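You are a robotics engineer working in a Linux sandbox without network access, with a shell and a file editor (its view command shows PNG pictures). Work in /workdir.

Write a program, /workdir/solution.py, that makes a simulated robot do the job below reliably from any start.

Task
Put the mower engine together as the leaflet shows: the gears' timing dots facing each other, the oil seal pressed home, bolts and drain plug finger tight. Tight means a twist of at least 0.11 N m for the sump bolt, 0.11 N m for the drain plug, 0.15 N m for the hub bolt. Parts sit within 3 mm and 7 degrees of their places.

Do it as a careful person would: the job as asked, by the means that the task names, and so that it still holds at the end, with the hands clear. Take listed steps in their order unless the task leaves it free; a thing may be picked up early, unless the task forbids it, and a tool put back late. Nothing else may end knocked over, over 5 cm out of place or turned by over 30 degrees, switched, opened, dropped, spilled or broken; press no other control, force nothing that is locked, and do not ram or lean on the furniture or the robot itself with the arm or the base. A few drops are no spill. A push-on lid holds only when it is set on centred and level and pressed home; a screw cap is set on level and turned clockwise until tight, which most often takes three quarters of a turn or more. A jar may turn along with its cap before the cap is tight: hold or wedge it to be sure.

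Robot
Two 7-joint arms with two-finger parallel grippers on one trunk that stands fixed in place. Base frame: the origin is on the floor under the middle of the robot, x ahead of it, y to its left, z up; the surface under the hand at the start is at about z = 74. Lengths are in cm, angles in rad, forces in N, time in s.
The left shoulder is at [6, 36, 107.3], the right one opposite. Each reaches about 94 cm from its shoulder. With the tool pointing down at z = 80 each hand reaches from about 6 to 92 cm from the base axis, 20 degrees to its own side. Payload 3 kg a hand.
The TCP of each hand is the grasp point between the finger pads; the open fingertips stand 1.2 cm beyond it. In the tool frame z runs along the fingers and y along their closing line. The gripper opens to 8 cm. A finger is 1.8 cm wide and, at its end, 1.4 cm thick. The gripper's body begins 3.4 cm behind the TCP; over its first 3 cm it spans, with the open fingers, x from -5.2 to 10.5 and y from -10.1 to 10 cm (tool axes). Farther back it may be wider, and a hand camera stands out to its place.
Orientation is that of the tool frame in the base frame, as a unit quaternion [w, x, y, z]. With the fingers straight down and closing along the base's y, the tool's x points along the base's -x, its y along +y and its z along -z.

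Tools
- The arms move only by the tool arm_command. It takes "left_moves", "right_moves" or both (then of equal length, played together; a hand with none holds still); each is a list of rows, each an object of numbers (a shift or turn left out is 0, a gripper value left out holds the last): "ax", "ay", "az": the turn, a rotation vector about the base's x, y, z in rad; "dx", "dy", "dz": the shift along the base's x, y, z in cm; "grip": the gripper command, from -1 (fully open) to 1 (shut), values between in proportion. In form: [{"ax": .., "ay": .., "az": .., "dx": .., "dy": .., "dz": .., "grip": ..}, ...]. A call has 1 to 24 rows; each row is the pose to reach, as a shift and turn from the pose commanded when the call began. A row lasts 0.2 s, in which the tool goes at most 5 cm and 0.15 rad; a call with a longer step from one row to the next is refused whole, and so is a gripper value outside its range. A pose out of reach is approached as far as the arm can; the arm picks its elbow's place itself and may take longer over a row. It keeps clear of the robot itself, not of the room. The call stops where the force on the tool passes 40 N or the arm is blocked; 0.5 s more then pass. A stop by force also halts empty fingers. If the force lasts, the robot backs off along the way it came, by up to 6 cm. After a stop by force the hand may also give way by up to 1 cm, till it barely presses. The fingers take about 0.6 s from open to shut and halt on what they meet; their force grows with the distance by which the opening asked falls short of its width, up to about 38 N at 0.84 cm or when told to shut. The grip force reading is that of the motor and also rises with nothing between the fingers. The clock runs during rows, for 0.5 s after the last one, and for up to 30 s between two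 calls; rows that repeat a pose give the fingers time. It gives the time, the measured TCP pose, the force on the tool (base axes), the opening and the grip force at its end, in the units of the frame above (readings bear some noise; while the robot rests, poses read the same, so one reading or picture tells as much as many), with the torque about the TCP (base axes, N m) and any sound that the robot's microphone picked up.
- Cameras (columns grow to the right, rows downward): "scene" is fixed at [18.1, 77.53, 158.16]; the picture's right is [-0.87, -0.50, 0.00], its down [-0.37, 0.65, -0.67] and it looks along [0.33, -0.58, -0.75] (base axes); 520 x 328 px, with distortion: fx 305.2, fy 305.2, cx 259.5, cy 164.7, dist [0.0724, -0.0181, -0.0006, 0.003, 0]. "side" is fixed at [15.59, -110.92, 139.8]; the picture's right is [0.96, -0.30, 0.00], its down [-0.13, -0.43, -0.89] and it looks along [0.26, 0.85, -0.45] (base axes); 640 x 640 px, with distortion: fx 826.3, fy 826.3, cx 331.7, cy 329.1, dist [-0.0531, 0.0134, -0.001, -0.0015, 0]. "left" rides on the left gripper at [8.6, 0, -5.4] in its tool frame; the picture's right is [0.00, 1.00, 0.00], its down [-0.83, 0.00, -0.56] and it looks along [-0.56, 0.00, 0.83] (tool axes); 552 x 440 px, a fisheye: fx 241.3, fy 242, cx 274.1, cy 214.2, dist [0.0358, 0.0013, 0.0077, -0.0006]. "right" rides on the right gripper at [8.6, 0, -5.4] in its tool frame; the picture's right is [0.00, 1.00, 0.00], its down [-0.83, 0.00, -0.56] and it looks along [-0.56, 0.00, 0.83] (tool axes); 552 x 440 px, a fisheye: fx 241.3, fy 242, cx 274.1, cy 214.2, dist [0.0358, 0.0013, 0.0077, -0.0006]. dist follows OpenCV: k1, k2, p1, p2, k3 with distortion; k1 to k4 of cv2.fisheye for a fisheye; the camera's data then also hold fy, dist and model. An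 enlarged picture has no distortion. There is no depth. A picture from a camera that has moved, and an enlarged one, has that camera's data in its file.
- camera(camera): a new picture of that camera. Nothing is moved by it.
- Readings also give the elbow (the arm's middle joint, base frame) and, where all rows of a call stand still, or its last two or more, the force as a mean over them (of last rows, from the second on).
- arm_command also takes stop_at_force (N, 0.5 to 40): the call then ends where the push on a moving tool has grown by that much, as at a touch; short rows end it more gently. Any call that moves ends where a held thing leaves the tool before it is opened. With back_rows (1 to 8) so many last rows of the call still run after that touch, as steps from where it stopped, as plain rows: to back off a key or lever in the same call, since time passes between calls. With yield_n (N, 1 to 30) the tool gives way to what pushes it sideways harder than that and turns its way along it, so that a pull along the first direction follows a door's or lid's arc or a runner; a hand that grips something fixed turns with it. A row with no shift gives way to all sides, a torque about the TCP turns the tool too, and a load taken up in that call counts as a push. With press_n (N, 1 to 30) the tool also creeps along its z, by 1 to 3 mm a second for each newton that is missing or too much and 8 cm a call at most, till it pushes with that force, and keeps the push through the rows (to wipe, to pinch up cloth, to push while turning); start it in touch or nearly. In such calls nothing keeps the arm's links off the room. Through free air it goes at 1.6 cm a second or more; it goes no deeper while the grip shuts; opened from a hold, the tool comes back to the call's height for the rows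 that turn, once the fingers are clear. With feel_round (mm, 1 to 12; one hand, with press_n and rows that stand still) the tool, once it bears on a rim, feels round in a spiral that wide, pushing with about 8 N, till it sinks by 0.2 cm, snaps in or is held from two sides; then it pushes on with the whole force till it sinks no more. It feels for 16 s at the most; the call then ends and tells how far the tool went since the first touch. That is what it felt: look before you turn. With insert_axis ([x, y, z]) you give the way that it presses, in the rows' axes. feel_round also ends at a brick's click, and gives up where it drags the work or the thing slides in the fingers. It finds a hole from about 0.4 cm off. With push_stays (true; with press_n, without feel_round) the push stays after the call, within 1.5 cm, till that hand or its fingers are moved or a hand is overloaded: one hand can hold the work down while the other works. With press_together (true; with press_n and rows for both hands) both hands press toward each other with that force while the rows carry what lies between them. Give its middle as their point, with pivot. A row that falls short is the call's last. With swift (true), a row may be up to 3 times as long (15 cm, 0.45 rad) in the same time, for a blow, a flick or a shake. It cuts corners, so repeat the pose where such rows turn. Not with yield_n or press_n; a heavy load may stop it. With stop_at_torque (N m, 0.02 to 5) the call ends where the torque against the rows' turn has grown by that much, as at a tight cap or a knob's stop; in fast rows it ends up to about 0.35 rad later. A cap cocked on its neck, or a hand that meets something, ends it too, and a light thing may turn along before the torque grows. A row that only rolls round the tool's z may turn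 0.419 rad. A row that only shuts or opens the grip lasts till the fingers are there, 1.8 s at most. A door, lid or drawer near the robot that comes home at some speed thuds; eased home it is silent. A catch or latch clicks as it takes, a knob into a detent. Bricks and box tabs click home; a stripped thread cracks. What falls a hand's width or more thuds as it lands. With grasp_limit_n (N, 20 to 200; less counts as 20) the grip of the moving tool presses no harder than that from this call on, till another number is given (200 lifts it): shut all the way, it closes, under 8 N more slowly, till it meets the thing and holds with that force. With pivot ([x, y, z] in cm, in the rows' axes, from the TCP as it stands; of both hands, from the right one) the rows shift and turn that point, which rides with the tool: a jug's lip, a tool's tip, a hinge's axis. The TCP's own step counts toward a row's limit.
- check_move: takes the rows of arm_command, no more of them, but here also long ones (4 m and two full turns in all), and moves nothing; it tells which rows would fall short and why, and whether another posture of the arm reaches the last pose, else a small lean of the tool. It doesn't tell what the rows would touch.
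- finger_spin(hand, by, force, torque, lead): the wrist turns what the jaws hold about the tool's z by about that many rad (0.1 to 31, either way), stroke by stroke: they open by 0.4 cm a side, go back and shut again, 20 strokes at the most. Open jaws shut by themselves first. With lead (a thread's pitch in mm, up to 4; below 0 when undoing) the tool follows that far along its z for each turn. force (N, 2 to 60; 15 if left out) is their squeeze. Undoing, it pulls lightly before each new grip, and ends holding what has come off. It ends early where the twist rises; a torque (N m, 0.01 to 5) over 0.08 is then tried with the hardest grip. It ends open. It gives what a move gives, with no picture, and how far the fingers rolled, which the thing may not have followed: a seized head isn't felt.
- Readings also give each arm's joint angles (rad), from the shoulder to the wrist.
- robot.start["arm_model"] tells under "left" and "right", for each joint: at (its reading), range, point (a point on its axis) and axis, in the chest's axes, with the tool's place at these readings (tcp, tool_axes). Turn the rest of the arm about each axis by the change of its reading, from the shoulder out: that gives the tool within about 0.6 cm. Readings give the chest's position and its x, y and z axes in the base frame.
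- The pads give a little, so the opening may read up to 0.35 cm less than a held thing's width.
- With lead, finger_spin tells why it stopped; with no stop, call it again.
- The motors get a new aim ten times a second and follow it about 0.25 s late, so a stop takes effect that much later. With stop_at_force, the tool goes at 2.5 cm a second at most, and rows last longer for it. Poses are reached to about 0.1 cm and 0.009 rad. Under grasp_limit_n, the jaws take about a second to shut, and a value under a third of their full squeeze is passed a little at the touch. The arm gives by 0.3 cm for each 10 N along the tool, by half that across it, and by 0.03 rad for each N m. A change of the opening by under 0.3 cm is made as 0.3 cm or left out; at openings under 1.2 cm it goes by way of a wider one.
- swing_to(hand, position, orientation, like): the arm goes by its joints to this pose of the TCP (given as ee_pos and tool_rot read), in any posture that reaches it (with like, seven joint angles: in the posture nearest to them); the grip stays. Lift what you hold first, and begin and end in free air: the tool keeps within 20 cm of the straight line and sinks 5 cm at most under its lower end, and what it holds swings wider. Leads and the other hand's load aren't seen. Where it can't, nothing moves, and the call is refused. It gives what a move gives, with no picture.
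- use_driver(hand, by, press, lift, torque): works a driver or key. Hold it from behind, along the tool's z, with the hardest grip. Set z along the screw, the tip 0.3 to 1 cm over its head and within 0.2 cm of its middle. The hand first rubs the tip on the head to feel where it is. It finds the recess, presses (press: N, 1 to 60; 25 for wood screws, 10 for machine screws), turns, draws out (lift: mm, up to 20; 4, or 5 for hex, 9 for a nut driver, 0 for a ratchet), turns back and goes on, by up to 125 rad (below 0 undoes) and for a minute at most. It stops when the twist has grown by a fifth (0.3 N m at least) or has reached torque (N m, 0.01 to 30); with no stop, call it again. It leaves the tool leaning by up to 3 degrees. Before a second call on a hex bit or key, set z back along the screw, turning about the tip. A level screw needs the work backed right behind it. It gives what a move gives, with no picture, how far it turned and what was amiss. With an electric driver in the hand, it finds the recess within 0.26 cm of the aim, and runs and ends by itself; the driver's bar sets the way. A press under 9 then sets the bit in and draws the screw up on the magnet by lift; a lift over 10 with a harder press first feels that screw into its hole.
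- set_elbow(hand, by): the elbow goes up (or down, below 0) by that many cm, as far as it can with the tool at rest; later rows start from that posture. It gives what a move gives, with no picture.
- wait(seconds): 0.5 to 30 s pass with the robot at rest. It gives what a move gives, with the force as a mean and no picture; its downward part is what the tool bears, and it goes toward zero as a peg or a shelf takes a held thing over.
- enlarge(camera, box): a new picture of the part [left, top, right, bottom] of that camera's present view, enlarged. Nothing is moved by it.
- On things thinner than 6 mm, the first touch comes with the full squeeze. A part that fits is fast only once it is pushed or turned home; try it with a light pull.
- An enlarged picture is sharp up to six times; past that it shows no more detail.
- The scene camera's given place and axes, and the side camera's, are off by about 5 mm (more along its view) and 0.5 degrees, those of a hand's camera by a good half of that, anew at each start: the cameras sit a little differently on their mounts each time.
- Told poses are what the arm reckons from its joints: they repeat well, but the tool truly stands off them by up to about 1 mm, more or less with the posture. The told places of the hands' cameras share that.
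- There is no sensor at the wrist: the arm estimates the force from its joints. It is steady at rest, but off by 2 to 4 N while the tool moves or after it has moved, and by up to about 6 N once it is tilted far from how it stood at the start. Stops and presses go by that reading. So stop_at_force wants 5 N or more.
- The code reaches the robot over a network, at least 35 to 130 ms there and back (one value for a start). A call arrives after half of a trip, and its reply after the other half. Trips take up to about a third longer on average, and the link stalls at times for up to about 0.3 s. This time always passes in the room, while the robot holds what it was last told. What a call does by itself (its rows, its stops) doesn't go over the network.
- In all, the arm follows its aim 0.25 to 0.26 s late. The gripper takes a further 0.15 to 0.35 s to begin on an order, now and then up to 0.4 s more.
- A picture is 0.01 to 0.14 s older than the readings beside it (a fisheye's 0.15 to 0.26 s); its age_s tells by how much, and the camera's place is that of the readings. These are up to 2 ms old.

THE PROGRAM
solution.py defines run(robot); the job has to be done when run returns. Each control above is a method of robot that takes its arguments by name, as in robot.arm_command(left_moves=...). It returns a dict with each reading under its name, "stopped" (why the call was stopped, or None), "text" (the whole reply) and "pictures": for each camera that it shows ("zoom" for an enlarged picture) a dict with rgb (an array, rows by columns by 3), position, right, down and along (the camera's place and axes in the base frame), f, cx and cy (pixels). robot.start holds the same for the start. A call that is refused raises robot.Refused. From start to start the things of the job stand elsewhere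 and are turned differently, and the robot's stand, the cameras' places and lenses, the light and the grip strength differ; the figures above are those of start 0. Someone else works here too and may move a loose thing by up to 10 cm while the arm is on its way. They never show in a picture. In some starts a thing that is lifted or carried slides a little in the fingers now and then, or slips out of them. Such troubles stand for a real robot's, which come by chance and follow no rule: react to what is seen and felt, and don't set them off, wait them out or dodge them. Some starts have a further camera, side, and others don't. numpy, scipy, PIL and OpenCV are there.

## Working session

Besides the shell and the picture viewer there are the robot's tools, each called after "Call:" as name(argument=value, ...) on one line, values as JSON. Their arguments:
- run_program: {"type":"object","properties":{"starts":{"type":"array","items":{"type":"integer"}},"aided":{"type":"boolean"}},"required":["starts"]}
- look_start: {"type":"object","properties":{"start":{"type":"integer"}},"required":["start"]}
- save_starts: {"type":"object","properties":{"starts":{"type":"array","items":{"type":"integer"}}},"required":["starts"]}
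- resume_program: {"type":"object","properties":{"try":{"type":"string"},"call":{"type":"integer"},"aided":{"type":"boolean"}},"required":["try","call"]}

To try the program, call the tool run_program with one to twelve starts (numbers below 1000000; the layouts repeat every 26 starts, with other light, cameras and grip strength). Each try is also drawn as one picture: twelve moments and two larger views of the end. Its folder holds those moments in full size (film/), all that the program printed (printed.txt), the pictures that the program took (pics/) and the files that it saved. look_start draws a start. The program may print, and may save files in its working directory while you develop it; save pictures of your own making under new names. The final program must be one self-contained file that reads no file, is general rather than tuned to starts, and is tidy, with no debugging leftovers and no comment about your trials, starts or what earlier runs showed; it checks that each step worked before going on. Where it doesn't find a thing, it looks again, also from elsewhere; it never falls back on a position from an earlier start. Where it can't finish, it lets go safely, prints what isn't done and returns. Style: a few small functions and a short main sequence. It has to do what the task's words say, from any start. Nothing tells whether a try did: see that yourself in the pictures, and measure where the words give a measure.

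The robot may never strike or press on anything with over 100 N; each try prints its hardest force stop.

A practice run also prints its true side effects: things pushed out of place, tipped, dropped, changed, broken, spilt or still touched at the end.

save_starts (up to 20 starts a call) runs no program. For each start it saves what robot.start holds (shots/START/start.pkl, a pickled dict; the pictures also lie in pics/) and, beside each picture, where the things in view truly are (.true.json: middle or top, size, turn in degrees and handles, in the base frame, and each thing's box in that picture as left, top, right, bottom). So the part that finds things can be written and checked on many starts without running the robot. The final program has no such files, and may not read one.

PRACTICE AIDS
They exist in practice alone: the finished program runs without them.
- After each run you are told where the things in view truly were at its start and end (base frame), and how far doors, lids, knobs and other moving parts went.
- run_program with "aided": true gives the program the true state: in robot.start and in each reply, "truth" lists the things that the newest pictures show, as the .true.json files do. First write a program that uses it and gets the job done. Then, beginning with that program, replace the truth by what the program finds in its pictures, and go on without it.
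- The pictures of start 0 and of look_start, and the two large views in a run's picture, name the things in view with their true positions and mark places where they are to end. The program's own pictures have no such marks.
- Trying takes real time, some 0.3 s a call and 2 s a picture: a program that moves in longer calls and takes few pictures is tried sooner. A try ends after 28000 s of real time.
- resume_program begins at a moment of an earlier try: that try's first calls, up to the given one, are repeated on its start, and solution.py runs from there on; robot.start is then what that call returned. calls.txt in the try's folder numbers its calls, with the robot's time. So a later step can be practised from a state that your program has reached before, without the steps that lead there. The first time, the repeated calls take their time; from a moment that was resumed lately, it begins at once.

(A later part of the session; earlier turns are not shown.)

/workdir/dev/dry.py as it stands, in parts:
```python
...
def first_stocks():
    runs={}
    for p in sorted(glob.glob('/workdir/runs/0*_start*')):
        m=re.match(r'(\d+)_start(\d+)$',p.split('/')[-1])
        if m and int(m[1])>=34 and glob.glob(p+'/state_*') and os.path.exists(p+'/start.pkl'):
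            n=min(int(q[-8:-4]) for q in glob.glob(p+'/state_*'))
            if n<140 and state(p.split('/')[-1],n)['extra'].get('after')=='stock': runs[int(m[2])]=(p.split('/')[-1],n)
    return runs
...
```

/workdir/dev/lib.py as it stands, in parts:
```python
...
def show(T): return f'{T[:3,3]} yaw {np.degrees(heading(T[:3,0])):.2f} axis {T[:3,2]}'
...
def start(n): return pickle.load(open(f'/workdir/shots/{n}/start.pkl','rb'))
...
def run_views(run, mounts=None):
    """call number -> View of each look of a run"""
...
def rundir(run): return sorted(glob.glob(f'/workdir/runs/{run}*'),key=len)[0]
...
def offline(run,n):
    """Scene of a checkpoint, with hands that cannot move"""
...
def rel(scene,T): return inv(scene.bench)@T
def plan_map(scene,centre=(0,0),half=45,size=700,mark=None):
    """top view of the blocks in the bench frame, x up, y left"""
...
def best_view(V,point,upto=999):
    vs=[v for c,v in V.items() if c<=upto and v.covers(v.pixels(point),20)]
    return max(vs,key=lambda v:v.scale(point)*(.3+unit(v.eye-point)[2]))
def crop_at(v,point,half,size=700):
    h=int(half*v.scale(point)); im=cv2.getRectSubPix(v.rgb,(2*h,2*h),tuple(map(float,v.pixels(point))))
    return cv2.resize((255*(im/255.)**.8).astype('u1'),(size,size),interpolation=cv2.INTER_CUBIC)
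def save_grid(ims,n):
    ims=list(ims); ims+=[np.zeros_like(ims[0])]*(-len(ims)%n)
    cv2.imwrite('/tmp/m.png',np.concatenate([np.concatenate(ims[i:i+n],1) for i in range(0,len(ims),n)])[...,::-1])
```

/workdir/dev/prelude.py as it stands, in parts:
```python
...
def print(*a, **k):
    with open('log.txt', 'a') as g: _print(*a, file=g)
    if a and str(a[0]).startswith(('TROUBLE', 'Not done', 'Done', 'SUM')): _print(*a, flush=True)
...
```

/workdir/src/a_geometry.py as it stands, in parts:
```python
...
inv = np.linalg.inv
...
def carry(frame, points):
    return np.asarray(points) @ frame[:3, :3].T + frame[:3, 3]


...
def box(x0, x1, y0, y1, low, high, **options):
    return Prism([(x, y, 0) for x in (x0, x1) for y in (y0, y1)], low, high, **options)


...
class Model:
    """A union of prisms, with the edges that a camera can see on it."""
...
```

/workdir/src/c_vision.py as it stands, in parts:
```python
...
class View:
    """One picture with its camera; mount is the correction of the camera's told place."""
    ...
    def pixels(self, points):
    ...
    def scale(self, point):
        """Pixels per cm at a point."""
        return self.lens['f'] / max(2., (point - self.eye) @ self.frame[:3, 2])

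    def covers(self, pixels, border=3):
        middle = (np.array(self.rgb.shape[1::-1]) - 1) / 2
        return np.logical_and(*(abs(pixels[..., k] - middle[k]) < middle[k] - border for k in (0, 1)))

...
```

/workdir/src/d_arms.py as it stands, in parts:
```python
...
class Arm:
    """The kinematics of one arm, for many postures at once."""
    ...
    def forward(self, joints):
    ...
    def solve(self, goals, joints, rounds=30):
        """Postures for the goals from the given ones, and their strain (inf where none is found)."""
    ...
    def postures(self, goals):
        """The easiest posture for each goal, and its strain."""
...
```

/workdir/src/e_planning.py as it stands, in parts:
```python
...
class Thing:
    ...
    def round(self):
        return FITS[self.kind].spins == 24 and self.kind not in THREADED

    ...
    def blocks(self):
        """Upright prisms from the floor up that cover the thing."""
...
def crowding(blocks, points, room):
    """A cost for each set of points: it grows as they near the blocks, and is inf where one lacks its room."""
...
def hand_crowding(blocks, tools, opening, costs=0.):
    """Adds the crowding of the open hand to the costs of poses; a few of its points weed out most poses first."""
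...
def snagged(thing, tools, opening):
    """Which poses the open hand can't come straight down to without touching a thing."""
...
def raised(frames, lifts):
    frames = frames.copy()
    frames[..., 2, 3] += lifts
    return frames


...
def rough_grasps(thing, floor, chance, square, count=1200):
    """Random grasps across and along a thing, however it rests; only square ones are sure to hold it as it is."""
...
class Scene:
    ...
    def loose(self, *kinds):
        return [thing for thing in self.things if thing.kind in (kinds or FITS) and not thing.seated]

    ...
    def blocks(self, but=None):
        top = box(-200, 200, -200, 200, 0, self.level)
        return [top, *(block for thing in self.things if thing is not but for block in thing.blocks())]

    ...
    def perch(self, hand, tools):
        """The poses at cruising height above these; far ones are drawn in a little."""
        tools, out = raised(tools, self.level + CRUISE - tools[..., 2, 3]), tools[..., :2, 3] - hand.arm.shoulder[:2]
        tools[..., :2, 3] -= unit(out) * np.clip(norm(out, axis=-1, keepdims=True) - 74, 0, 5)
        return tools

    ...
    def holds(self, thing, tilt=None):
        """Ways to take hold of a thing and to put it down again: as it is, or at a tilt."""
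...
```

```bash
cd /workdir && grep -E "^>>|^Trouble|REFUSED|REPLAN|STOCK|EXAMINE|LEADS" runs/046_start38/log.txt | grep -v "gauge" | sed -E 's/w[0-9.]+ o[0-9.]+//' | sed -n '/install.*dowel/,$p' | cut -c1-150 | head -110
```

```text
>> install 291 t644 dowel
>> approach 291 t644 dowel@[-17.5, -22.7, 1.2] left cost 1.9  to [-0.9, 11.0, 6.8]/0
>> pick 300 t665 dowel@[-17.5, -22.6, 1.2] left cost 1.9  to [-0.9, 11.0, 6.8]/0
>> insert 303 t670 left cost 1.9  to [-0.9, 11.0, 6.8]/0
>> push 326 t724 dowel@[-0.9, 11.0, 8.6] 
Trouble: the dowel sits 0.3 cm too high.
>> withdraw 346 t759
>> take_stock 348 t761
EXAMINE 389 dowel@[-13.2, -2.8, 1.2] -> dowel@[-13.3, -2.9, 1.2] score 0.74 halo 0.02 
STOCK ['leaflet@[27.0, 1.5, 13.0]', 'gasket@[9.8, -29.1, 1.4]', 'cover@[-9.0, 19.9, 2.7]', 'hub@[28.7, 30.6, 1.6]', 'pulley@[22.1, 39.9, 0.9]', 'seal@
>> install 389 t862 dowel
>> push 394 t870 dowel@[-0.9, 11.0, 8.1] 
>> install 410 t898 dowel
>> approach 410 t898 dowel@[-13.3, -2.9, 1.2] right cost 2.6  to [-1.9, -6.3, 6.8]/0
>> pick 419 t916 dowel@[-13.3, -2.8, 1.3] right cost 2.6  to [-1.9, -6.3, 6.8]/0
>> insert 422 t922 right cost 2.6  to [-1.9, -6.3, 6.8]/0
>> push 442 t958 dowel@[-1.9, -6.3, 8.1] 
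>> install 460 t992 gasket
>> approach 460 t992 gasket@[9.8, -29.1, 1.4] right cost 6.8  to [0.0, 0.0, 8.8]/0
>> pick 470 t1022 gasket@[9.7, -29.1, 1.3] right cost 6.8  to [0.0, 0.0, 8.8]/0
>> insert 473 t1029 right cost 6.8  to [0.0, 0.0, 8.8]/0
>> install 490 t1066 cover
>> approach 490 t1066 cover@[-9.0, 19.9, 2.7] left cost 4.7  to [0.0, 0.0, 8.1]/0
>> pick 500 t1087 cover@[-9.0, 19.9, 2.6] left cost 4.7  to [0.0, 0.0, 8.1]/0
>> insert 503 t1093 left cost 4.7  to [0.0, 0.0, 8.1]/0
>> install 528 t1148 sump bolt
>> approach 528 t1148 sump bolt@[-14.4, -13.6, 0.7]/83 left cost 2.5  to [4.5, 9.0, 9.5]/0
>> pick 537 t1176 sump bolt@[-14.5, -13.6, 0.6]/83 left cost 2.5  to [4.5, 9.0, 9.5]/0
>> insert 540 t1182 left cost 2.5  to [4.5, 9.0, 9.5]/0
>> install 556 t1222 sump bolt
>> approach 556 t1222 sump bolt@[-16.2, -43.3, 0.7]/83 right cost 3.7  to [4.3, -4.8, 9.2]/0
>> pick 566 t1244 sump bolt@[-16.2, -43.5, 0.7]/84 right cost 3.7  to [4.3, -4.8, 9.2]/0
>> insert 569 t1251 right cost 3.7  to [4.3, -4.8, 9.2]/0
>> install 589 t1296 sump bolt
>> approach 589 t1296 sump bolt@[14.7, -11.2, 0.9]/85 right cost 2.4 wNone o2.25 to [-3.4, 21.8, 0.5]/85
>> shift 597 t1321 sump bolt@[14.6, -11.1, 0.7]/84 right cost 2.4 wNone o2.25 to [-3.4, 21.8, 0.5]/85
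>> pick 597 t1321 sump bolt@[14.6, -11.1, 0.7]/84 right cost 2.4 wNone o2.25 to [-3.4, 21.8, 0.5]/85
>> set_down 600 t1328   
>> approach 612 t1369 sump bolt@[-2.3, 24.0, 0.7]/84 left cost 2.6  to [-8.0, -4.9, 9.5]/0
>> pick 622 t1395 sump bolt@[-2.3, 24.1, 0.7]/84 left cost 2.6  to [-8.0, -4.9, 9.5]/0
>> insert 625 t1401 left cost 2.6  to [-8.0, -4.9, 9.5]/0
>> install 644 t1442 sump bolt
>> approach 644 t1442 sump bolt@[-2.0, -14.2, 0.6]/84 left cost 7.2 wNone o1.75 to [-10.0, 27.4, 0.4]/84
>> shift 653 t1466 sump bolt@[-2.0, -14.1, 0.7]/84 left cost 7.2 wNone o1.75 to [-10.0, 27.4, 0.4]/84
>> pick 653 t1466 sump bolt@[-2.0, -14.1, 0.7]/84 left cost 7.2 wNone o1.75 to [-10.0, 27.4, 0.4]/84
Trouble: the fingers did not get down to the sump bolt.
>> withdraw 656 t1471
>> take_stock 658 t1474
STOCK ['leaflet@[27.0, 1.5, 13.0]', 'hub@[28.7, 30.7, 1.4]', 'pulley@[22.0, 40.1, 0.9]', 'seal@[-16.8, 7.0, 0.5]', 'drain plug@[-5.9, -37.3, 4.6]', 'h
>> install 693 t1535 sump bolt
>> approach 693 t1535 sump bolt@[-2.0, -14.1, 0.6]/83 left cost 7.9 wNone o2.25 to [-11.2, 19.7, 0.4]/83
>> shift 700 t1576 sump bolt@[-2.0, -14.1, 0.6]/84 left cost 7.9 wNone o2.25 to [-11.2, 19.7, 0.4]/83
>> pick 700 t1576 sump bolt@[-2.0, -14.1, 0.6]/84 left cost 7.9 wNone o2.25 to [-11.2, 19.7, 0.4]/83
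Trouble: the fingers did not get down to the sump bolt.
>> withdraw 703 t1581
>> take_stock 705 t1584
STOCK ['leaflet@[27.0, 1.5, 13.0]', 'hub@[28.6, 30.6, 1.6]', 'pulley@[22.1, 39.9, 0.9]', 'seal@[-16.8, 7.0, 0.5]', 'drain plug@[-6.0, -37.4, 4.6]', 'h
>> install 740 t1644 sump bolt
>> approach 740 t1644 sump bolt@[-2.0, -14.2, 0.6]/83 right cost 8.0 wNone o2.25 to [-8.7, 19.8, 0.4]/83
>> shift 748 t1684 sump bolt@[-2.0, -14.1, 0.7]/83 right cost 8.0 wNone o2.25 to [-8.7, 19.8, 0.4]/83
>> pick 748 t1684 sump bolt@[-2.0, -14.1, 0.7]/83 right cost 8.0 wNone o2.25 to [-8.7, 19.8, 0.4]/83
Trouble: the fingers did not get down to the sump bolt.
>> withdraw 751 t1689
>> take_stock 753 t1692
EXAMINE 794 sump bolt@[-2.0, -14.2, 0.7]/83 -> sump bolt@[-1.9, -14.1, 0.7]/83 score 0.72 halo 0.06 
STOCK ['leaflet@[27.0, 1.5, 13.0]', 'hub@[28.7, 30.6, 1.6]', 'pulley@[22.1, 39.9, 0.9]', 'seal@[-16.8, 7.0, 0.5]', 'drain plug@[-6.0, -37.3, 4.6]', 'h
>> install 794 t1779 sump bolt
>> approach 794 t1779 sump bolt@[-1.9, -14.1, 0.7]/83 right cost 9.6 wNone o1.5 to [-7.4, 22.0, 0.4]/83
>> shift 803 t1808 sump bolt@[-2.1, -14.1, 0.7]/83 right cost 9.6 wNone o1.5 to [-7.4, 22.0, 0.4]/83
>> pick 803 t1808 sump bolt@[-2.1, -14.1, 0.7]/83 right cost 9.6 wNone o1.5 to [-7.4, 22.0, 0.4]/83
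>> set_down 806 t1814   
Trouble: the sump bolt slipped out.
>> withdraw 807 t1816
>> take_stock 811 t1824
EXAMINE 856 sump bolt@[-2.6, -11.5, 0.6]/84 -> sump bolt@[-2.6, -11.4, 0.7]/84 score 0.75 halo 0.06 
STOCK ['leaflet@[27.0, 1.5, 13.0]', 'hub@[28.7, 30.6, 1.5]', 'pulley@[22.1, 39.9, 0.9]', 'seal@[-16.8, 7.0, 0.4]', 'drain plug@[-6.0, -37.3, 4.6]', 'h
>> install 856 t1917 sump bolt
>> approach 856 t1917 sump bolt@[-2.6, -11.4, 0.7]/84 right cost 8.8 wNone o2.25 to [-12.6, 22.0, 0.4]/84
>> shift 865 t1941 sump bolt@[-2.6, -11.5, 0.7]/83 right cost 8.8 wNone o2.25 to [-12.6, 22.0, 0.4]/84
>> pick 865 t1941 sump bolt@[-2.6, -11.5, 0.7]/83 right cost 8.8 wNone o2.25 to [-12.6, 22.0, 0.4]/84
>> set_down 868 t1948   
>> approach 886 t2004 sump bolt@[-9.8, 21.7, 0.7]/83 right cost 6.0  to [-6.3, 7.9, 9.2]/0
>> pick 895 t2024 sump bolt@[-9.7, 21.7, 0.8]/83 right cost 6.0  to [-6.3, 7.9, 9.2]/0
>> insert 898 t2030 right cost 6.0  to [-6.3, 7.9, 9.2]/0
>> tighten 915 t2061 sump bolt@[-8.0, -4.9, 10.3]
>> tighten 992 t2227 sump bolt@[4.5, 9.0, 10.4]
>> tighten 1064 t2385 sump bolt@[4.3, -4.8, 10.3]
>> tighten 1173 t2608 sump bolt@[-6.3, 7.9, 10.3]
>> reseat_dowel 1251 t2773 dowel@[-0.9, 11.0, 8.0]
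>> reseat_dowel 1256 t2780 dowel@[-1.9, -6.3, 8.0]
>> push 1261 t2785 dowel@[-1.9, -6.3, 8.0] 
>> install 1261 t2785 drain plug
>> approach 1261 t2785 drain plug@[-6.0, -37.3, 4.6] right cost 1.5  to [-3.0, 5.8, 11.2]/0
>> pick 1271 t2802 drain plug@[-6.1, -37.3, 4.7] right cost 1.5  to [-3.0, 5.8, 11.2]/0
>> insert 1274 t2808 right cost 1.5  to [-3.0, 5.8, 11.2]/0
>> tighten 1297 t2865 drain plug@[-3.0, 5.8, 12.3]
>> install 1377 t3027 seal
>> approach 1377 t3027 seal@[-16.8, 7.0, 0.4] right cost 4.9  to [0.0, 0.0, 17.9]/0
>> pick 1386 t3042 seal@[-16.9, 7.1, 0.5] right cost 4.9  to [0.0, 0.0, 17.9]/0
>> insert 1389 t3048 right cost 4.9  to [0.0, 0.0, 17.9]/0
>> press_seal 1411 t3084 seal@[0.0, 0.0, 13.4]
>> push 1411 t3084 seal@[0.0, 0.0, 13.4] 2.65
>> install 1425 t3115 pulley
>> approach 1425 t3115 pulley@[22.1, 39.9, 0.9] left cost 1.4  to [0.0, 0.0, 13.9]/0
>> pick 1435 t3134 pulley@[22.1, 39.9, 0.9] left cost 1.4  to [0.0, 0.0, 13.9]/0
>> insert 1438 t3140 left cost 1.4  to [0.0, 0.0, 13.9]/0
>> install 1456 t3183 hub
>> approach 1456 t3183 hub@[28.7, 30.6, 1.5] left cost 2.0  to [0.0, 0.0, 15.7]/0
>> pick 1465 t3199 hub@[28.6, 30.6, 1.5] left cost 2.0  to [0.0, 0.0, 15.7]/0
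>> insert 1468 t3205 left cost 2.0  to [0.0, 0.0, 15.7]/0
```

```bash
cd /workdir && ls -l --time-style=full-iso runs/046_start*/log.txt runs/046_start*/start.pkl runs/046_start*/film.png | awk '{print $6,substr($7,1,8),$9}'; dev/lg 046_start30 238 247 '' 250; grep -m1 REFUSED runs/046_start30/log.txt | cut -c200-500; dev/lg 046_start30 93 117 'fit|GAUGE|>>' 160
```

```text
1970-01-01 00:00:00 runs/046_start10/film.png
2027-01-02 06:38:17 runs/046_start10/log.txt
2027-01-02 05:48:49 runs/046_start10/start.pkl
1970-01-01 00:00:00 runs/046_start11/film.png
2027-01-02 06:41:47 runs/046_start11/log.txt
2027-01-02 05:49:02 runs/046_start11/start.pkl
1970-01-01 00:00:00 runs/046_start28/film.png
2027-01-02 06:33:43 runs/046_start28/log.txt
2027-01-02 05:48:49 runs/046_start28/start.pkl
1970-01-01 00:00:00 runs/046_start29/film.png
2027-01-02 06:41:23 runs/046_start29/log.txt
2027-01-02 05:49:01 runs/046_start29/start.pkl
1970-01-01 00:00:00 runs/046_start30/film.png
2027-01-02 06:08:21 runs/046_start30/log.txt
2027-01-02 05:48:49 runs/046_start30/start.pkl
1970-01-01 00:00:00 runs/046_start38/film.png
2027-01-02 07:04:07 runs/046_start38/log.txt
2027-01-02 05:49:02 runs/046_start38/start.pkl
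1970-01-01 00:00:00 runs/046_start8/film.png
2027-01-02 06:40:55 runs/046_start8/log.txt
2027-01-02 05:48:48 runs/046_start8/start.pkl
 238 t530 arm_c l 2x[0.0,0.0,0.0] g0.0 {'grasp_limit_n': 200} -> [0.25,24.06,3.54] side 180 tilt 40.2 F[4.6,0.8,0.7] o1.86 g41.2 w1
>> insert 238 t530 left cost 3.5 w2 o2.9 to [-5.4,-2.4,6.0]/0
 239 t533 arm_c l 8x[0.0,0.0,5.72] {'saf': 30} -> [0.23,24.02,9.2] side 180 tilt 40.2 F[1.2,-1.5,0.7] o1.86 g41.5 w3
 240 t535 arm_c l 3x[0.0,0.0,0.26] {'saf': 16} -> [0.23,24.02,9.47] side 180 tilt 40.2 F[2.3,-1.3,0.5] o1.86 g41.1 w1
 241 t539 arm_c l 20x[-0.13,-7.06,0.07,-0.05,-0.11,-0.86] {'saf': 16} -> [0.09,16.96,9.62] side 130 tilt 33.3 F[-0.3,-0.2,1.3] o1.86 g41.1 w3
 242 t544 arm_c l 21x[-3.67,-0.22,1.07,0.03,-0.02,-0.91] {'saf': 16} -> [-3.55,16.7,10.64] side 80 tilt 34.8 F[0.9,-1.0,1.7] o1.86 g41.2 w4
 243 t548 arm_c l 6x[-7.08,-3.36,0.0,0.02,-0.0,-0.17] {'saf': 16} -> [-10.64,13.38,10.61] side 70 tilt 36.1 F[1.5,-0.8,2.3] o1.86 g40.8 w3
 244 t552 arm_c l 5x[-4.59,-7.0,-0.3,0.01,-0.0,-0.08] {'saf': 16} -> [-15.26,6.39,10.35] side 65 tilt 36.8 F[1.7,1.5,2.2] o1.86 g41.6 w3
 245 t556 arm_c l 5x[-0.43,-7.08,0.13,0.01,-0.0,-0.07] {'saf': 16} -> [-15.71,-0.65,10.48] side 61 tilt 37.5 F[0.5,-0.1,1.5] o1.86 g40.7 w3
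 246 t558 arm_c l 6x[3.35,-7.08,2.98,0.03,-0.01,-0.18] {'saf': 16} -> [-14.37,-3.35,11.62] side 57 tilt 38.2 F[0.6,-0.5,3.2] o1.86 g41.1 w1 left hand out of reach,approached as far as the arm can: row 2 (row 2: the arm would meet the other arm; short
 REFUSED swing_to {'hand': 'left','position': [30.620633792800234,-14.953067699319039,87.44986002028958],'orientation': [-0.13752872960475732,0.8540153142887833,0.3967780984570082,0.3071006871994475],'like': [1.3671733027215174,0.5357865210268443,-0.
Trouble: swing_to was refused: it found no way there; nothing moved.
>> withdraw 246 t558
>> set_down 246 t558 
 247 t559 arm_c l 3x[0.0,0.0,0.0] {'saf': 30} -> [-14.37,-3.34,11.63] side 57 tilt 38.2 F[0.4,-0.5,3.4] o1.86 g41.5 w1
71994475], 'like': [1.3671733027215174, 0.5357865210268443, -0.08738057962884752, 1.8595495523840844, -0.5579145453420716, 1.2144846395186635, -0.6641502227395958]} it found no way there; nothing moved
>> insert 93 t202 left cost 5.4 w3.1 o4.0 to [0.0,0.0,7.8]/0
 fit_0103_029_crankgear share 0.92 at [ 0.106 0.006 19.074] yaw 0.1 axis [0.003 0.002 1. ] moved [ 0.018 -0.023 0.125] turned [0. 0. 0.094]
 fit_0103_030_crankgear share 0.91 at [ 0.104 0.003 19.073] yaw 0.1 axis [0.005 0.004 1. ] moved [ 0.016 -0.026 0.124] turned [-0.11 0.084 0.098]
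 fit_0105_031_case share 0.87 at [-0.072 -0.016 0.022] yaw 0.0 moved [-0.072 -0.016 0.022]
>> gauge 110 t255 crank gear@[0.0,0.0,8.1] 2.27
 fit_0112_032_case share 0.84 at [-0.056 -0.006 -0.018] yaw 0.0 moved [-0.056 -0.006 -0.018]
 fit_0112_033_crankgear share 0.88 at [-0.033 -0.026 6.77 ] yaw 0.3 moved [ 0.023 -0.02 -0.012] turned [0. 0. 0.276]
GAUGE crank gear -0.21 z 6.79 share 0.88
>> withdraw 117 t262
```

```bash
cd /workdir && dev/lg 046_start38 650 657 '' 220; dev/lg 046_start38 699 703 '' 220; dev/lg 046_start38 747 751 '' 220; grep STOCK runs/046_start38/log.txt | sed -n '1p;$p' | cut -c1-700; cat dev/z1.py
```

```text
 651 t1462 arm_c l 3x[-0.05,0.05,-1.35,0.0,0.0,-0.01] -> [-2.27,-16.53,11.03] side -116 tilt 1.4 F[0.2,-0.3,0.3] o8.0 g0.0 w1
 652 t1466 arm_c l 9x[0.0,0.0,-6.14] {'saf': 10.0} -> [-2.24,-16.51,4.88] side -116 tilt 1.4 F[-0.8,-1.3,0.7] o8.0 g0.0 w1
 fit_0653_202_sumpbolt share 0.86 at [ -1.943 -16.694 0.374] yaw 13.3 axis [-0.021 0.993 0.115] moved [-0.009 -0.006 0.013] turned [0.038 1.871 0.143]
 fit_0653_203_sumpbolt share 0.87 at [ -1.943 -16.692 0.375] yaw 13.1 axis [-0.02 0.993 0.113] moved [-0.01 -0.004 0.016] turned [-0.04 1.79 0.103]
 fit_0653_204_sumpbolt share 0.86 at [ -1.942 -16.693 0.373] yaw 13.3 axis [-0.021 0.993 0.115] moved [-0.009 -0.036 0.023] turned [0.044 1.9 0.148]
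 fit_0653_205_sumpbolt share 0.86 at [ -1.944 -16.692 0.375] yaw 13.1 axis [-0.02 0.993 0.113] moved [-0.01 -0.034 0.016] turned [-0.04 1.803 0.096]
>> shift 653 t1466 sump bolt@[-2.0,-14.1,0.7]/84 left cost 7.2 wNone o1.75 to [-10.0,27.4,0.4]/84
>> pick 653 t1466 sump bolt@[-2.0,-14.1,0.7]/84 left cost 7.2 wNone o1.75 to [-10.0,27.4,0.4]/84
 654 t1468 arm_c l 2x[0.0,0.0,0.0] g1.8 -> [-2.24,-16.51,4.89] side -116 tilt 1.4 F[-0.7,-1.1,0.7] o1.74 g0.1 w1
 655 t1470 arm_c l 9x[0.01,0.0,-3.49] {'saf': 10.0} -> [-2.25,-16.53,4.22] side -116 tilt 1.4 F[-1.5,-0.5,2.0] o1.74 g0.1 w1 stopped in row 4 (left hand): TOUCH
 656 t1471 arm_c l 8x[0.03,-0.02,-2.82] {'saf': 10.0} -> [-2.22,-16.54,4.22] side -116 tilt 1.4 F[-2.4,0.7,1.3] o1.73 g0.1 w1 stopped in row 3 (left hand): TOUCH
Trouble: the fingers did not get down to the sump bolt.
>> withdraw 656 t1471
 657 t1474 arm_c l 12x[0.0,0.0,29.8] -> [-2.27,-16.55,34.05] side -116 tilt 1.4 F[-1.1,-0.3,0.3] o1.74 g0.1 w1
 TRUTH [('sump gasket',[-1.72,2.38,8.08],0.0,0),('sump cover',[-1.62,2.38,10.78],0.0,0),('sump bolt',[4.48,8.98,10.28],176.0,0),('sump bolt',[-8.02,-4.92,10.28],21.0,0),('sump bolt',[4.28,-4.82,10.28],40.0,0),('sump bolt
 699 t1576 arm_c l 8x[0.0,0.0,-5.98] {'saf': 10.0} -> [-2.36,-16.17,5.1] side -130 tilt 6.0 F[0.1,-0.1,1.9] o8.0 g0.1 w1
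 fit_0700_210_sumpbolt share 0.87 at [ -1.918 -16.665 0.285] yaw 15.2 axis [-0.026 0.992 0.125] moved [ 0.059 0.027 -0.072] turned [ 0.737 -3.116 0.053]
 fit_0700_211_sumpbolt share 0.86 at [ -1.945 -16.682 0.343] yaw 13.6 axis [-0.021 0.993 0.113] moved [ 0.032 0.01 -0.017] turned [ 0.06 -3.207 -0.229]
 fit_0700_212_sumpbolt share 0.87 at [ -1.92 -16.665 0.288] yaw 169.5 axis [-0.026 0.992 0.124] moved [ 0.057 0.027 -0.062] turned [0.49 6.364 1.17 ]
 fit_0700_213_sumpbolt share 0.86 at [ -1.944 -16.681 0.34 ] yaw 170.2 axis [-0.021 0.993 0.113] moved [ 0.033 0.011 -0.019] turned [-0.115 6.174 0.846]
>> shift 700 t1576 sump bolt@[-2.0,-14.1,0.6]/84 left cost 7.9 wNone o2.25 to [-11.2,19.7,0.4]/83
>> pick 700 t1576 sump bolt@[-2.0,-14.1,0.6]/84 left cost 7.9 wNone o2.25 to [-11.2,19.7,0.4]/83
 701 t1578 arm_c l 2x[0.0,0.0,0.0] g2.2 -> [-2.36,-16.17,5.1] side -130 tilt 6.0 F[0.2,-0.1,1.9] o2.21 g0.0 w1
 702 t1580 arm_c l 10x[0.01,0.02,-3.51] {'saf': 10.0} -> [-2.31,-16.21,4.12] side -130 tilt 6.1 F[0.0,0.6,0.6] o2.2 g0.1 w1 stopped in row 5 (left hand): TOUCH
 703 t1581 arm_c l 8x[-0.03,0.04,-2.52] {'saf': 10.0} -> [-2.29,-16.22,4.05] side -130 tilt 6.1 F[-0.1,1.0,-1.3] o2.21 g0.1 w1 stopped in row 3 (left hand): TOUCH
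Trouble: the fingers did not get down to the sump bolt.
>> withdraw 703 t1581
 747 t1684 arm_c r 8x[0.0,0.0,-5.94] {'saf': 10.0} -> [-2.34,-16.22,5.08] side -126 tilt 4.1 F[-0.5,-0.1,0.6] o8.0 g0.2 w1
 fit_0748_218_sumpbolt share 0.88 at [ -1.991 -16.74 0.442] yaw 13.6 axis [-0.023 0.993 0.116] moved [-0.026 -0.071 0.071] turned [0.11 1.956 0.253]
 fit_0748_219_sumpbolt share 0.87 at [ -1.98 -16.72 0.42] yaw 12.7 axis [-0.023 0.993 0.113] moved [-0.015 -0.051 0.061] turned [-0.012 0.516 0.092]
 fit_0748_220_sumpbolt share 0.88 at [ -1.99 -16.74 0.44] yaw 14.4 axis [-0.024 0.993 0.116] moved [-0.025 -0.071 0.09 ] turned [ 0.205 -2.553 -0.243]
 fit_0748_221_sumpbolt share 0.87 at [ -1.982 -16.72 0.421] yaw 14.8 axis [-0.023 0.993 0.113] moved [-0.016 -0.051 0.062] turned [ 0.028 -1.21 -0.131]
>> shift 748 t1684 sump bolt@[-2.0,-14.1,0.7]/83 right cost 8.0 wNone o2.25 to [-8.7,19.8,0.4]/83
>> pick 748 t1684 sump bolt@[-2.0,-14.1,0.7]/83 right cost 8.0 wNone o2.25 to [-8.7,19.8,0.4]/83
 749 t1687 arm_c r 2x[0.0,0.0,0.0] g2.2 -> [-2.34,-16.22,5.09] side -126 tilt 4.1 F[-0.6,0.1,0.4] o2.22 g0.0 w1
 750 t1688 arm_c r 9x[-0.01,-0.01,-3.48] {'saf': 10.0} -> [-2.37,-16.25,4.13] side -126 tilt 4.0 F[-0.1,1.4,1.0] o2.21 g0.2 w0 stopped in row 4 (right hand): the force on the tool passed its limit at 40 N 
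 751 t1689 arm_c r 8x[0.0,0.05,-2.56] {'saf': 10.0} -> [-2.35,-16.27,4.13] side -126 tilt 4.1 F[0.2,0.0,0.6] o2.22 g0.0 w0 stopped in row 3 (right hand): TOUCH
Trouble: the fingers did not get down to the sump bolt.
>> withdraw 751 t1689
STOCK ['leaflet@[27.0, 1.5, 13.0]', 'gasket@[9.7, -29.0, 1.3]', 'cover@[-9.0, 19.8, 2.6]', 'camshaft@[9.0, 31.2, 4.4]', 'hub@[28.7, 30.6, 1.6]', 'pulley@[22.1, 40.0, 0.9]', 'crank gear@[10.9, 15.1, 1.1]', 'washer@[-13.5, -21.4, 1.7]', 'governor gear@[10.2, 54.6, 1.0]', 'seal@[-16.8, 7.0, 0.5]', 'drain plug@[-6.0, -37.3, 4.6]', 'strainer@[-17.2, -26.9, 1.6]', 'spool@[10.5, 43.2, 0.7]', 'sump bolt@[-2.0, -14.1, 0.7]/83', 'sump bolt@[-14.6, -13.6, 0.6]/83', 'sump bolt@[14.7, -11.1, 0.7]/83', 'sump bolt@[-16.0, -43.4, 0.6]/83', 'hub bolt@[22.1, 5.5, 0.9]/74', 'dowel@[-17.5, -22.7, 1.2]', 'dowel@[-13.3, -2.8, 1.2]'] 2
STOCK ['leaflet@[27.0, 1.5, 13.0]', 'hub bolt@[20.8, 0.7, 0.9]/74'] 4
def run(robot):
    robot, scene = restore(robot, '/workdir/runs/040_start0/state_0908.pkl'); _S['aided'] = True
    try:
        scene.task = 'seal'
        install(scene, 'seal')
        seal = [t for t in scene.things if t.kind == 'seal'][0]
        press_seal(scene, seal)
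        for kind in ('pulley', 'hub', 'hub bolt'): assemble(scene, kind)
    except Exception: print('TROUBLE', _tb())
    print('SUM', _S['n'])
```

```bash
cd /workdir && grep -E "^>>|^Trouble|REFUSED|REPLAN|EXAMINE|LEADS" runs/046_start38/log.txt | grep -v "gauge" | sed -n '/install.*hub bolt/,$p' | cut -c1-170; ls runs/046_start38/state_* | tail -8 | tr '\n' ' '; cat > /tmp/v38.py <<'EOF'
from dry import *
run='046_start38'; ns=sorted(int(p[-8:-4]) for p in glob.glob(rundir(run)+'/state_*')); scene=offline(run,ns[-1]); V=run_views(run)
t=scene.loose('hub bolt')[0]; print(show(rel(scene,t.frame)),t.middle,[(o.model.height,carry(inv(scene.bench),[(*o.model.prisms[0].middle,74)]).round(1)) for o in scene.things if o.kind=='obstacle'])
blk=Model([box(-1.15, 2.2, -16.15, -12.45, 0, 3.)],.15); P=carry(scene.bench,(0.5,-14.3,2))
vs=sorted([v for c,v in V.items() if c<860 and v.covers(v.pixels(P),40)],key=lambda v:-v.scale(P)); ims=[]
for v in vs[:12:3]:
    im=crop_at(v,P,5,500); h=int(5*v.scale(P)); pts=carry(scene.bench,[(x,y,z) for z in (0,3) for x,y in ((-1.15,-16.15),(2.2,-16.15),(2.2,-12.45),(-1.15,-12.45))])
    px=((v.pixels(pts)-v.pixels(P))*250/h+250).round().astype('i4'); cv2.polylines(im,[px[:4]],True,(0,0,255),1); cv2.polylines(im,[px[4:]],True,(255,0,0),1); ims.append(im)
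save_grid(ims+[plan_map(scene,(15,0),22,500,t),crop_at(best_view({c:v for c,v in V.items() if c>1700},t.middle,9999),t.middle,12,500)],3)
EOF
dev/r /tmp/v38.py
```

```text
>> install 1485 t3246 hub bolt
>> approach 1485 t3246 hub bolt@[22.3, 5.4, 0.9]/74 left cost 5.0 wNone o7.5 to [20.8, 3.7, 0.4]/74
>> nudge 1494 t3294 hub bolt@[22.1, 5.5, 0.9]/74 left cost 5.0 wNone o7.5 to [20.8, 3.7, 0.4]/74
EXAMINE 1507 hub bolt@[20.6, 2.9, 0.9]/74 -> hub bolt@[20.9, 2.2, 0.9]/74 score 0.65 halo 0.02 
>> approach 1507 t3321 hub bolt@[20.9, 2.2, 0.9]/74 left cost 9.2 wNone o7.5 to [20.9, 0.0, 0.4]/74
>> nudge 1517 t3369 hub bolt@[21.0, 2.3, 0.8]/74 left cost 9.2 wNone o7.5 to [20.9, 0.0, 0.4]/74
EXAMINE 1531 hub bolt@[20.8, -0.7, 0.9]/74 -> hub bolt@[21.1, 1.8, 0.9]/74 score 0.61 halo 0.02 
>> approach 1531 t3396 hub bolt@[21.1, 1.8, 0.9]/74 left cost 8.3 wNone o7.5 to [19.0, -0.7, 0.4]/74
>> nudge 1541 t3445 hub bolt@[21.0, 1.9, 0.9]/74 left cost 8.3 wNone o7.5 to [19.0, -0.7, 0.4]/74
EXAMINE 1555 hub bolt@[19.5, -0.7, 0.9]/74 -> hub bolt@[21.0, 1.6, 0.9]/74 score 0.62 halo 0.02 
>> approach 1555 t3474 hub bolt@[21.0, 1.6, 0.9]/74 left cost 10.1 wNone o7.5 to [20.9, -1.0, 0.4]/74
>> nudge 1565 t3523 hub bolt@[20.9, 1.8, 0.9]/74 left cost 10.1 wNone o7.5 to [20.9, -1.0, 0.4]/74
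EXAMINE 1579 hub bolt@[20.7, -1.2, 0.9]/74 -> hub bolt@[21.0, 1.2, 0.9]/74 score 0.61 halo 0.02 
Trouble: no hand gets at the hub bolt.
>> withdraw 1579 t3551
>> take_stock 1581 t3583
>> install 1614 t3637 hub bolt
Trouble: no hand gets at the hub bolt.
>> withdraw 1614 t3637
>> take_stock 1615 t3637
>> install 1649 t3726 hub bolt
>> approach 1649 t3726 hub bolt@[21.0, 1.2, 0.9]/74 left cost 8.1 wNone o7.5 to [20.6, -0.8, 0.4]/74
>> nudge 1656 t3768 hub bolt@[20.9, 1.3, 0.9]/74 left cost 8.1 wNone o7.5 to [20.6, -0.8, 0.4]/74
EXAMINE 1670 hub bolt@[20.3, -1.7, 0.9]/74 -> hub bolt@[20.8, 0.7, 0.9]/74 score 0.77 halo 0.02 
Trouble: no hand gets at the hub bolt.
>> withdraw 1670 t3795
>> take_stock 1672 t3827
>> install 1706 t3881 hub bolt
Trouble: no hand gets at the hub bolt.
>> withdraw 1706 t3881
>> take_stock 1707 t3881
EXAMINE 1748 hub bolt@[14.2, 65.4, 0.9]/74 -> hub bolt@[13.8, 65.5, 0.9]/74 score 0.24 halo 0.34 
>> install 1752 t3988 hub bolt
>> approach 1752 t3988 hub bolt@[20.8, 0.7, 0.9]/74 left cost 17.0 wNone o7.5 to [22.0, -1.8, 0.4]/74
>> nudge 1760 t4033 hub bolt@[20.8, 0.6, 0.8]/74 left cost 17.0 wNone o7.5 to [22.0, -1.8, 0.4]/74
EXAMINE 1773 hub bolt@[21.4, -2.4, 0.9]/74 -> hub bolt@[20.7, -0.6, 0.9]/74 score 0.59 halo 0.02 
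Trouble: no hand gets at the hub bolt.
>> withdraw 1773 t4059
runs/046_start38/state_1411.pkl runs/046_start38/state_1425.pkl runs/046_start38/state_1456.pkl runs/046_start38/state_1485.pkl runs/046_start38/state_1614.pkl runs/046_start38/state_1649.pkl runs/046_start38/state_1706.pkl runs/046_start38/state_1752.pkl [21.201  2.223  0.4  ] yaw -104.57 axis [-0.242 -0.93   0.276] [83.81   3.489 74.891] [(np.float64(4.5), array([[-3.5, 60.8, -0. ]])), (np.float64(1.0), array([[-2.5, 60.7, -0. ]])), (np.float64(5.5), array([[ 5.5, 61. , -0. ]])), (np.float64(6.5), array([[14.2, 65.5, -0. ]]))]
```

View /tmp/m.png

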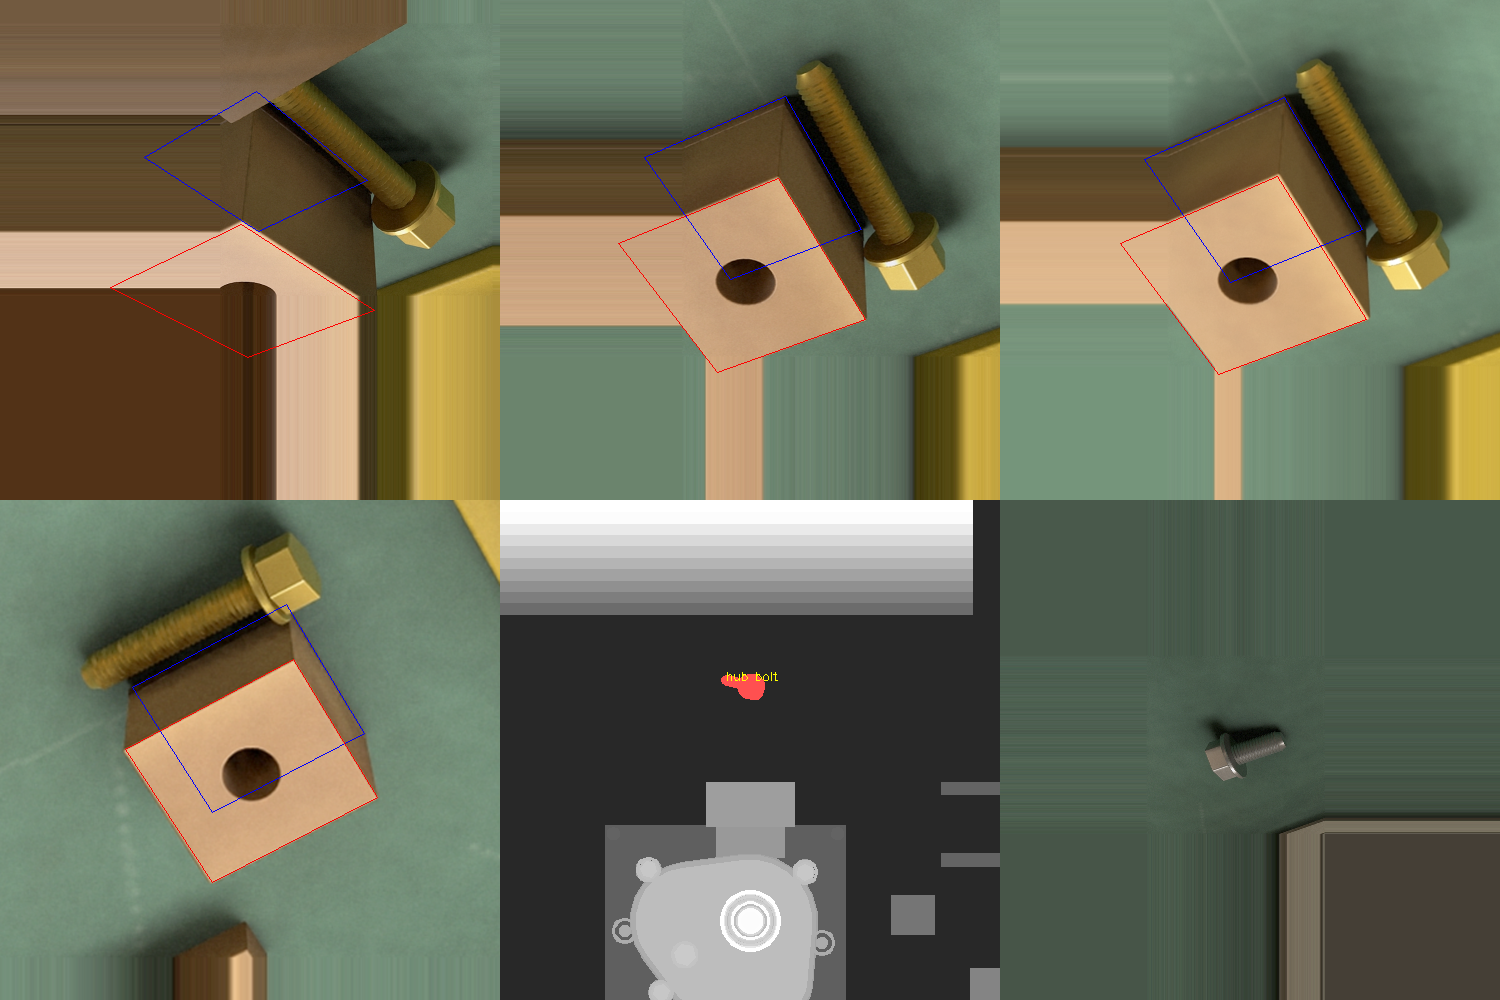

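```bash
cd /workdir && cat > /tmp/t38.py <<'EOF'
from dry import *
scene=offline('046_start38',1485); t=scene.loose('hub bolt')[0]; print(t.middle,[h.arm.shoulder for h in scene.hands]); blocks=scene.blocks(t)
for r,n in first_stocks().values(): print(r,offline(r,n).hands[0].arm.shoulder.round(1),end=';')
print()
tot=collections.Counter(); best=[]
for rep in range(4):
  for g in rough_grasps(t,scene.level,scene.chance,False):
    T=t.frame@g.tools; c=hand_crowding(blocks,T,g.opening,g.cost); k=np.flatnonzero(np.isfinite(c)); k=k[~snagged(t,T[k],g.opening)] if len(k) else k
    if not len(k): continue
    T=T[k]; tot['free']+=len(k)
    for h in scene.hands:
        low,s=h.arm.postures(T); half,b=h.arm.solve(raised(T,scene.level+14-T[:,2,3]),low,12); j,a=h.arm.solve(scene.perch(h,T),half,20)
        balls=h.arm.balls(low); cr=crowding(blocks,balls,np.full(9,6.))
        ok=np.isfinite([s,b,a,cr]); tot[h.name+' low']+=ok[0].sum(); tot[h.name+' +half']+=ok[:2].all(0).sum(); tot[h.name+' +perch']+=ok[:3].all(0).sum(); tot[h.name+' +balls']+=ok.all(0).sum(); tot[h.name+' low+balls']+=(ok[0]&ok[3]).sum()
        best+=[(round(float(c[k[i]]+s[i]),1),h.name,ok[:,i].astype(int).tolist(),T[i,:3,2].round(2).tolist(),round(float(low[i,3]),2)) for i in np.flatnonzero(ok[0])]
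print(dict(tot)); print(*sorted(best)[:8],sep='\n')
print([ (p.cost,p.hand.name) for p in scene.holds(t)])
print(scene.hands[0].arm.range.T)
EOF
dev/r /tmp/t38.py
```

```text
[85.32   8.264 74.893] [array([  5.966,  36.002, 107.3  ]), array([  5.994, -35.998, 107.3  ])]
036_start2 [  6.   36.  107.3];044_start4 [  6.   36.  107.3];043_start9 [  6.   36.  107.3];043_start0 [  6.   36.  107.3];043_start12 [  6.   36.  107.3];043_start5 [  6.   36.  107.3];044_start1 [  6.   36.  107.3];044_start3 [  6.   36.  107.3];044_start6 [  6.   36.  107.3];044_start7 [  6.   36.  107.3];046_start8 [  6.   36.  107.3];045_start27 [  6.   36.  107.3];046_start29 [  6.   36.  107.3];045_start31 [  6.   36.  107.3];045_start32 [  6.   36.  107.3];046_start10 [  6.   36.  107.3];046_start11 [  6.   36.  107.3];046_start28 [  6.   36.  107.3];046_start30 [  6.   36.  107.3];046_start38 [  6.   36.  107.3];
{'free': 208, 'left low': np.int64(102), 'left +half': np.int64(102), 'left +perch': np.int64(102), 'left +balls': np.int64(1), 'left low+balls': np.int64(1), 'right low': np.int64(0), 'right +half': np.int64(0), 'right +perch': np.int64(0), 'right +balls': np.int64(0), 'right low+balls': np.int64(0)}
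(2.6, 'left', [1, 1, 1, 0], [0.24, -0.11, -0.96], 0.69)
(2.7, 'left', [1, 1, 1, 0], [0.29, -0.11, -0.95], 0.77)
(2.9, 'left', [1, 1, 1, 0], [0.29, -0.11, -0.95], 0.83)
(3.1, 'left', [1, 1, 1, 0], [0.32, -0.12, -0.94], 0.79)
(3.2, 'left', [1, 1, 1, 0], [0.19, -0.06, -0.98], 0.57)
(3.2, 'left', [1, 1, 1, 0], [0.29, -0.09, -0.95], 0.79)
(3.2, 'left', [1, 1, 1, 0], [0.44, -0.18, -0.88], 1.04)
(3.3, 'left', [1, 1, 1, 0], [0.28, -0.15, -0.95], 0.9)
[(np.float64(5.35392996329496), 'left'), (np.float64(5.861637175582539), 'left')]
[[-2.862 -1.728 -2.862  0.105 -2.862 -0.576 -3.648]
 [ 2.862  1.728  2.862  3.037  2.862  3.124  2.077]]
```

```bash
cd /workdir && cat > /tmp/v0.py <<'EOF'
from dry import *
st=start(0); ims=[]
for cam in ('side','scene'):
    p=st['pictures'][cam]; v=View(p,np.zeros(6)); k=700/p['rgb'].shape[0]; im=cv2.resize(p['rgb'],None,fx=k,fy=k,interpolation=cv2.INTER_CUBIC)
    for name in ('left','right'):
        arm=Arm(st,name); q=np.array([st[name+'_joint angles']]); B=arm.balls(q)[0]; T,P,A=arm.forward(q); print(name,P[0,3:].round(1).tolist(),A[0,5].round(2),T[0,:3,3])
        for j,b in enumerate(B):
            cv2.circle(im,tuple((v.pixels(b)*k).astype(int).tolist()),int(5.5*v.scale(b)*k),[(0,0,255),(0,255,0),(255,0,0)][j%3],1)
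    ims.append(im)
cv2.imwrite('/tmp/m.png',np.concatenate(ims,1)[...,::-1])
EOF
dev/r /tmp/v0.py
```

```text
left [[15.9, 33.1, 138.3], [52.7, 21.5, 130.8], [52.7, 21.5, 130.8], [61.1, 18.9, 120.1]] [0.3  0.95 0.  ] [ 61.056  18.861 110.122]
right [[4.9, -35.0, 139.9], [41.1, -22.4, 131.3], [41.1, -22.4, 131.3], [49.4, -19.6, 120.7]] [-0.32  0.95 -0.  ] [ 49.412 -19.635 110.651]
left [[15.9, 33.1, 138.3], [52.7, 21.5, 130.8], [52.7, 21.5, 130.8], [61.1, 18.9, 120.1]] [0.3  0.95 0.  ] [ 61.056  18.861 110.122]
right [[4.9, -35.0, 139.9], [41.1, -22.4, 131.3], [41.1, -22.4, 131.3], [49.4, -19.6, 120.7]] [-0.32  0.95 -0.  ] [ 49.412 -19.635 110.651]
```

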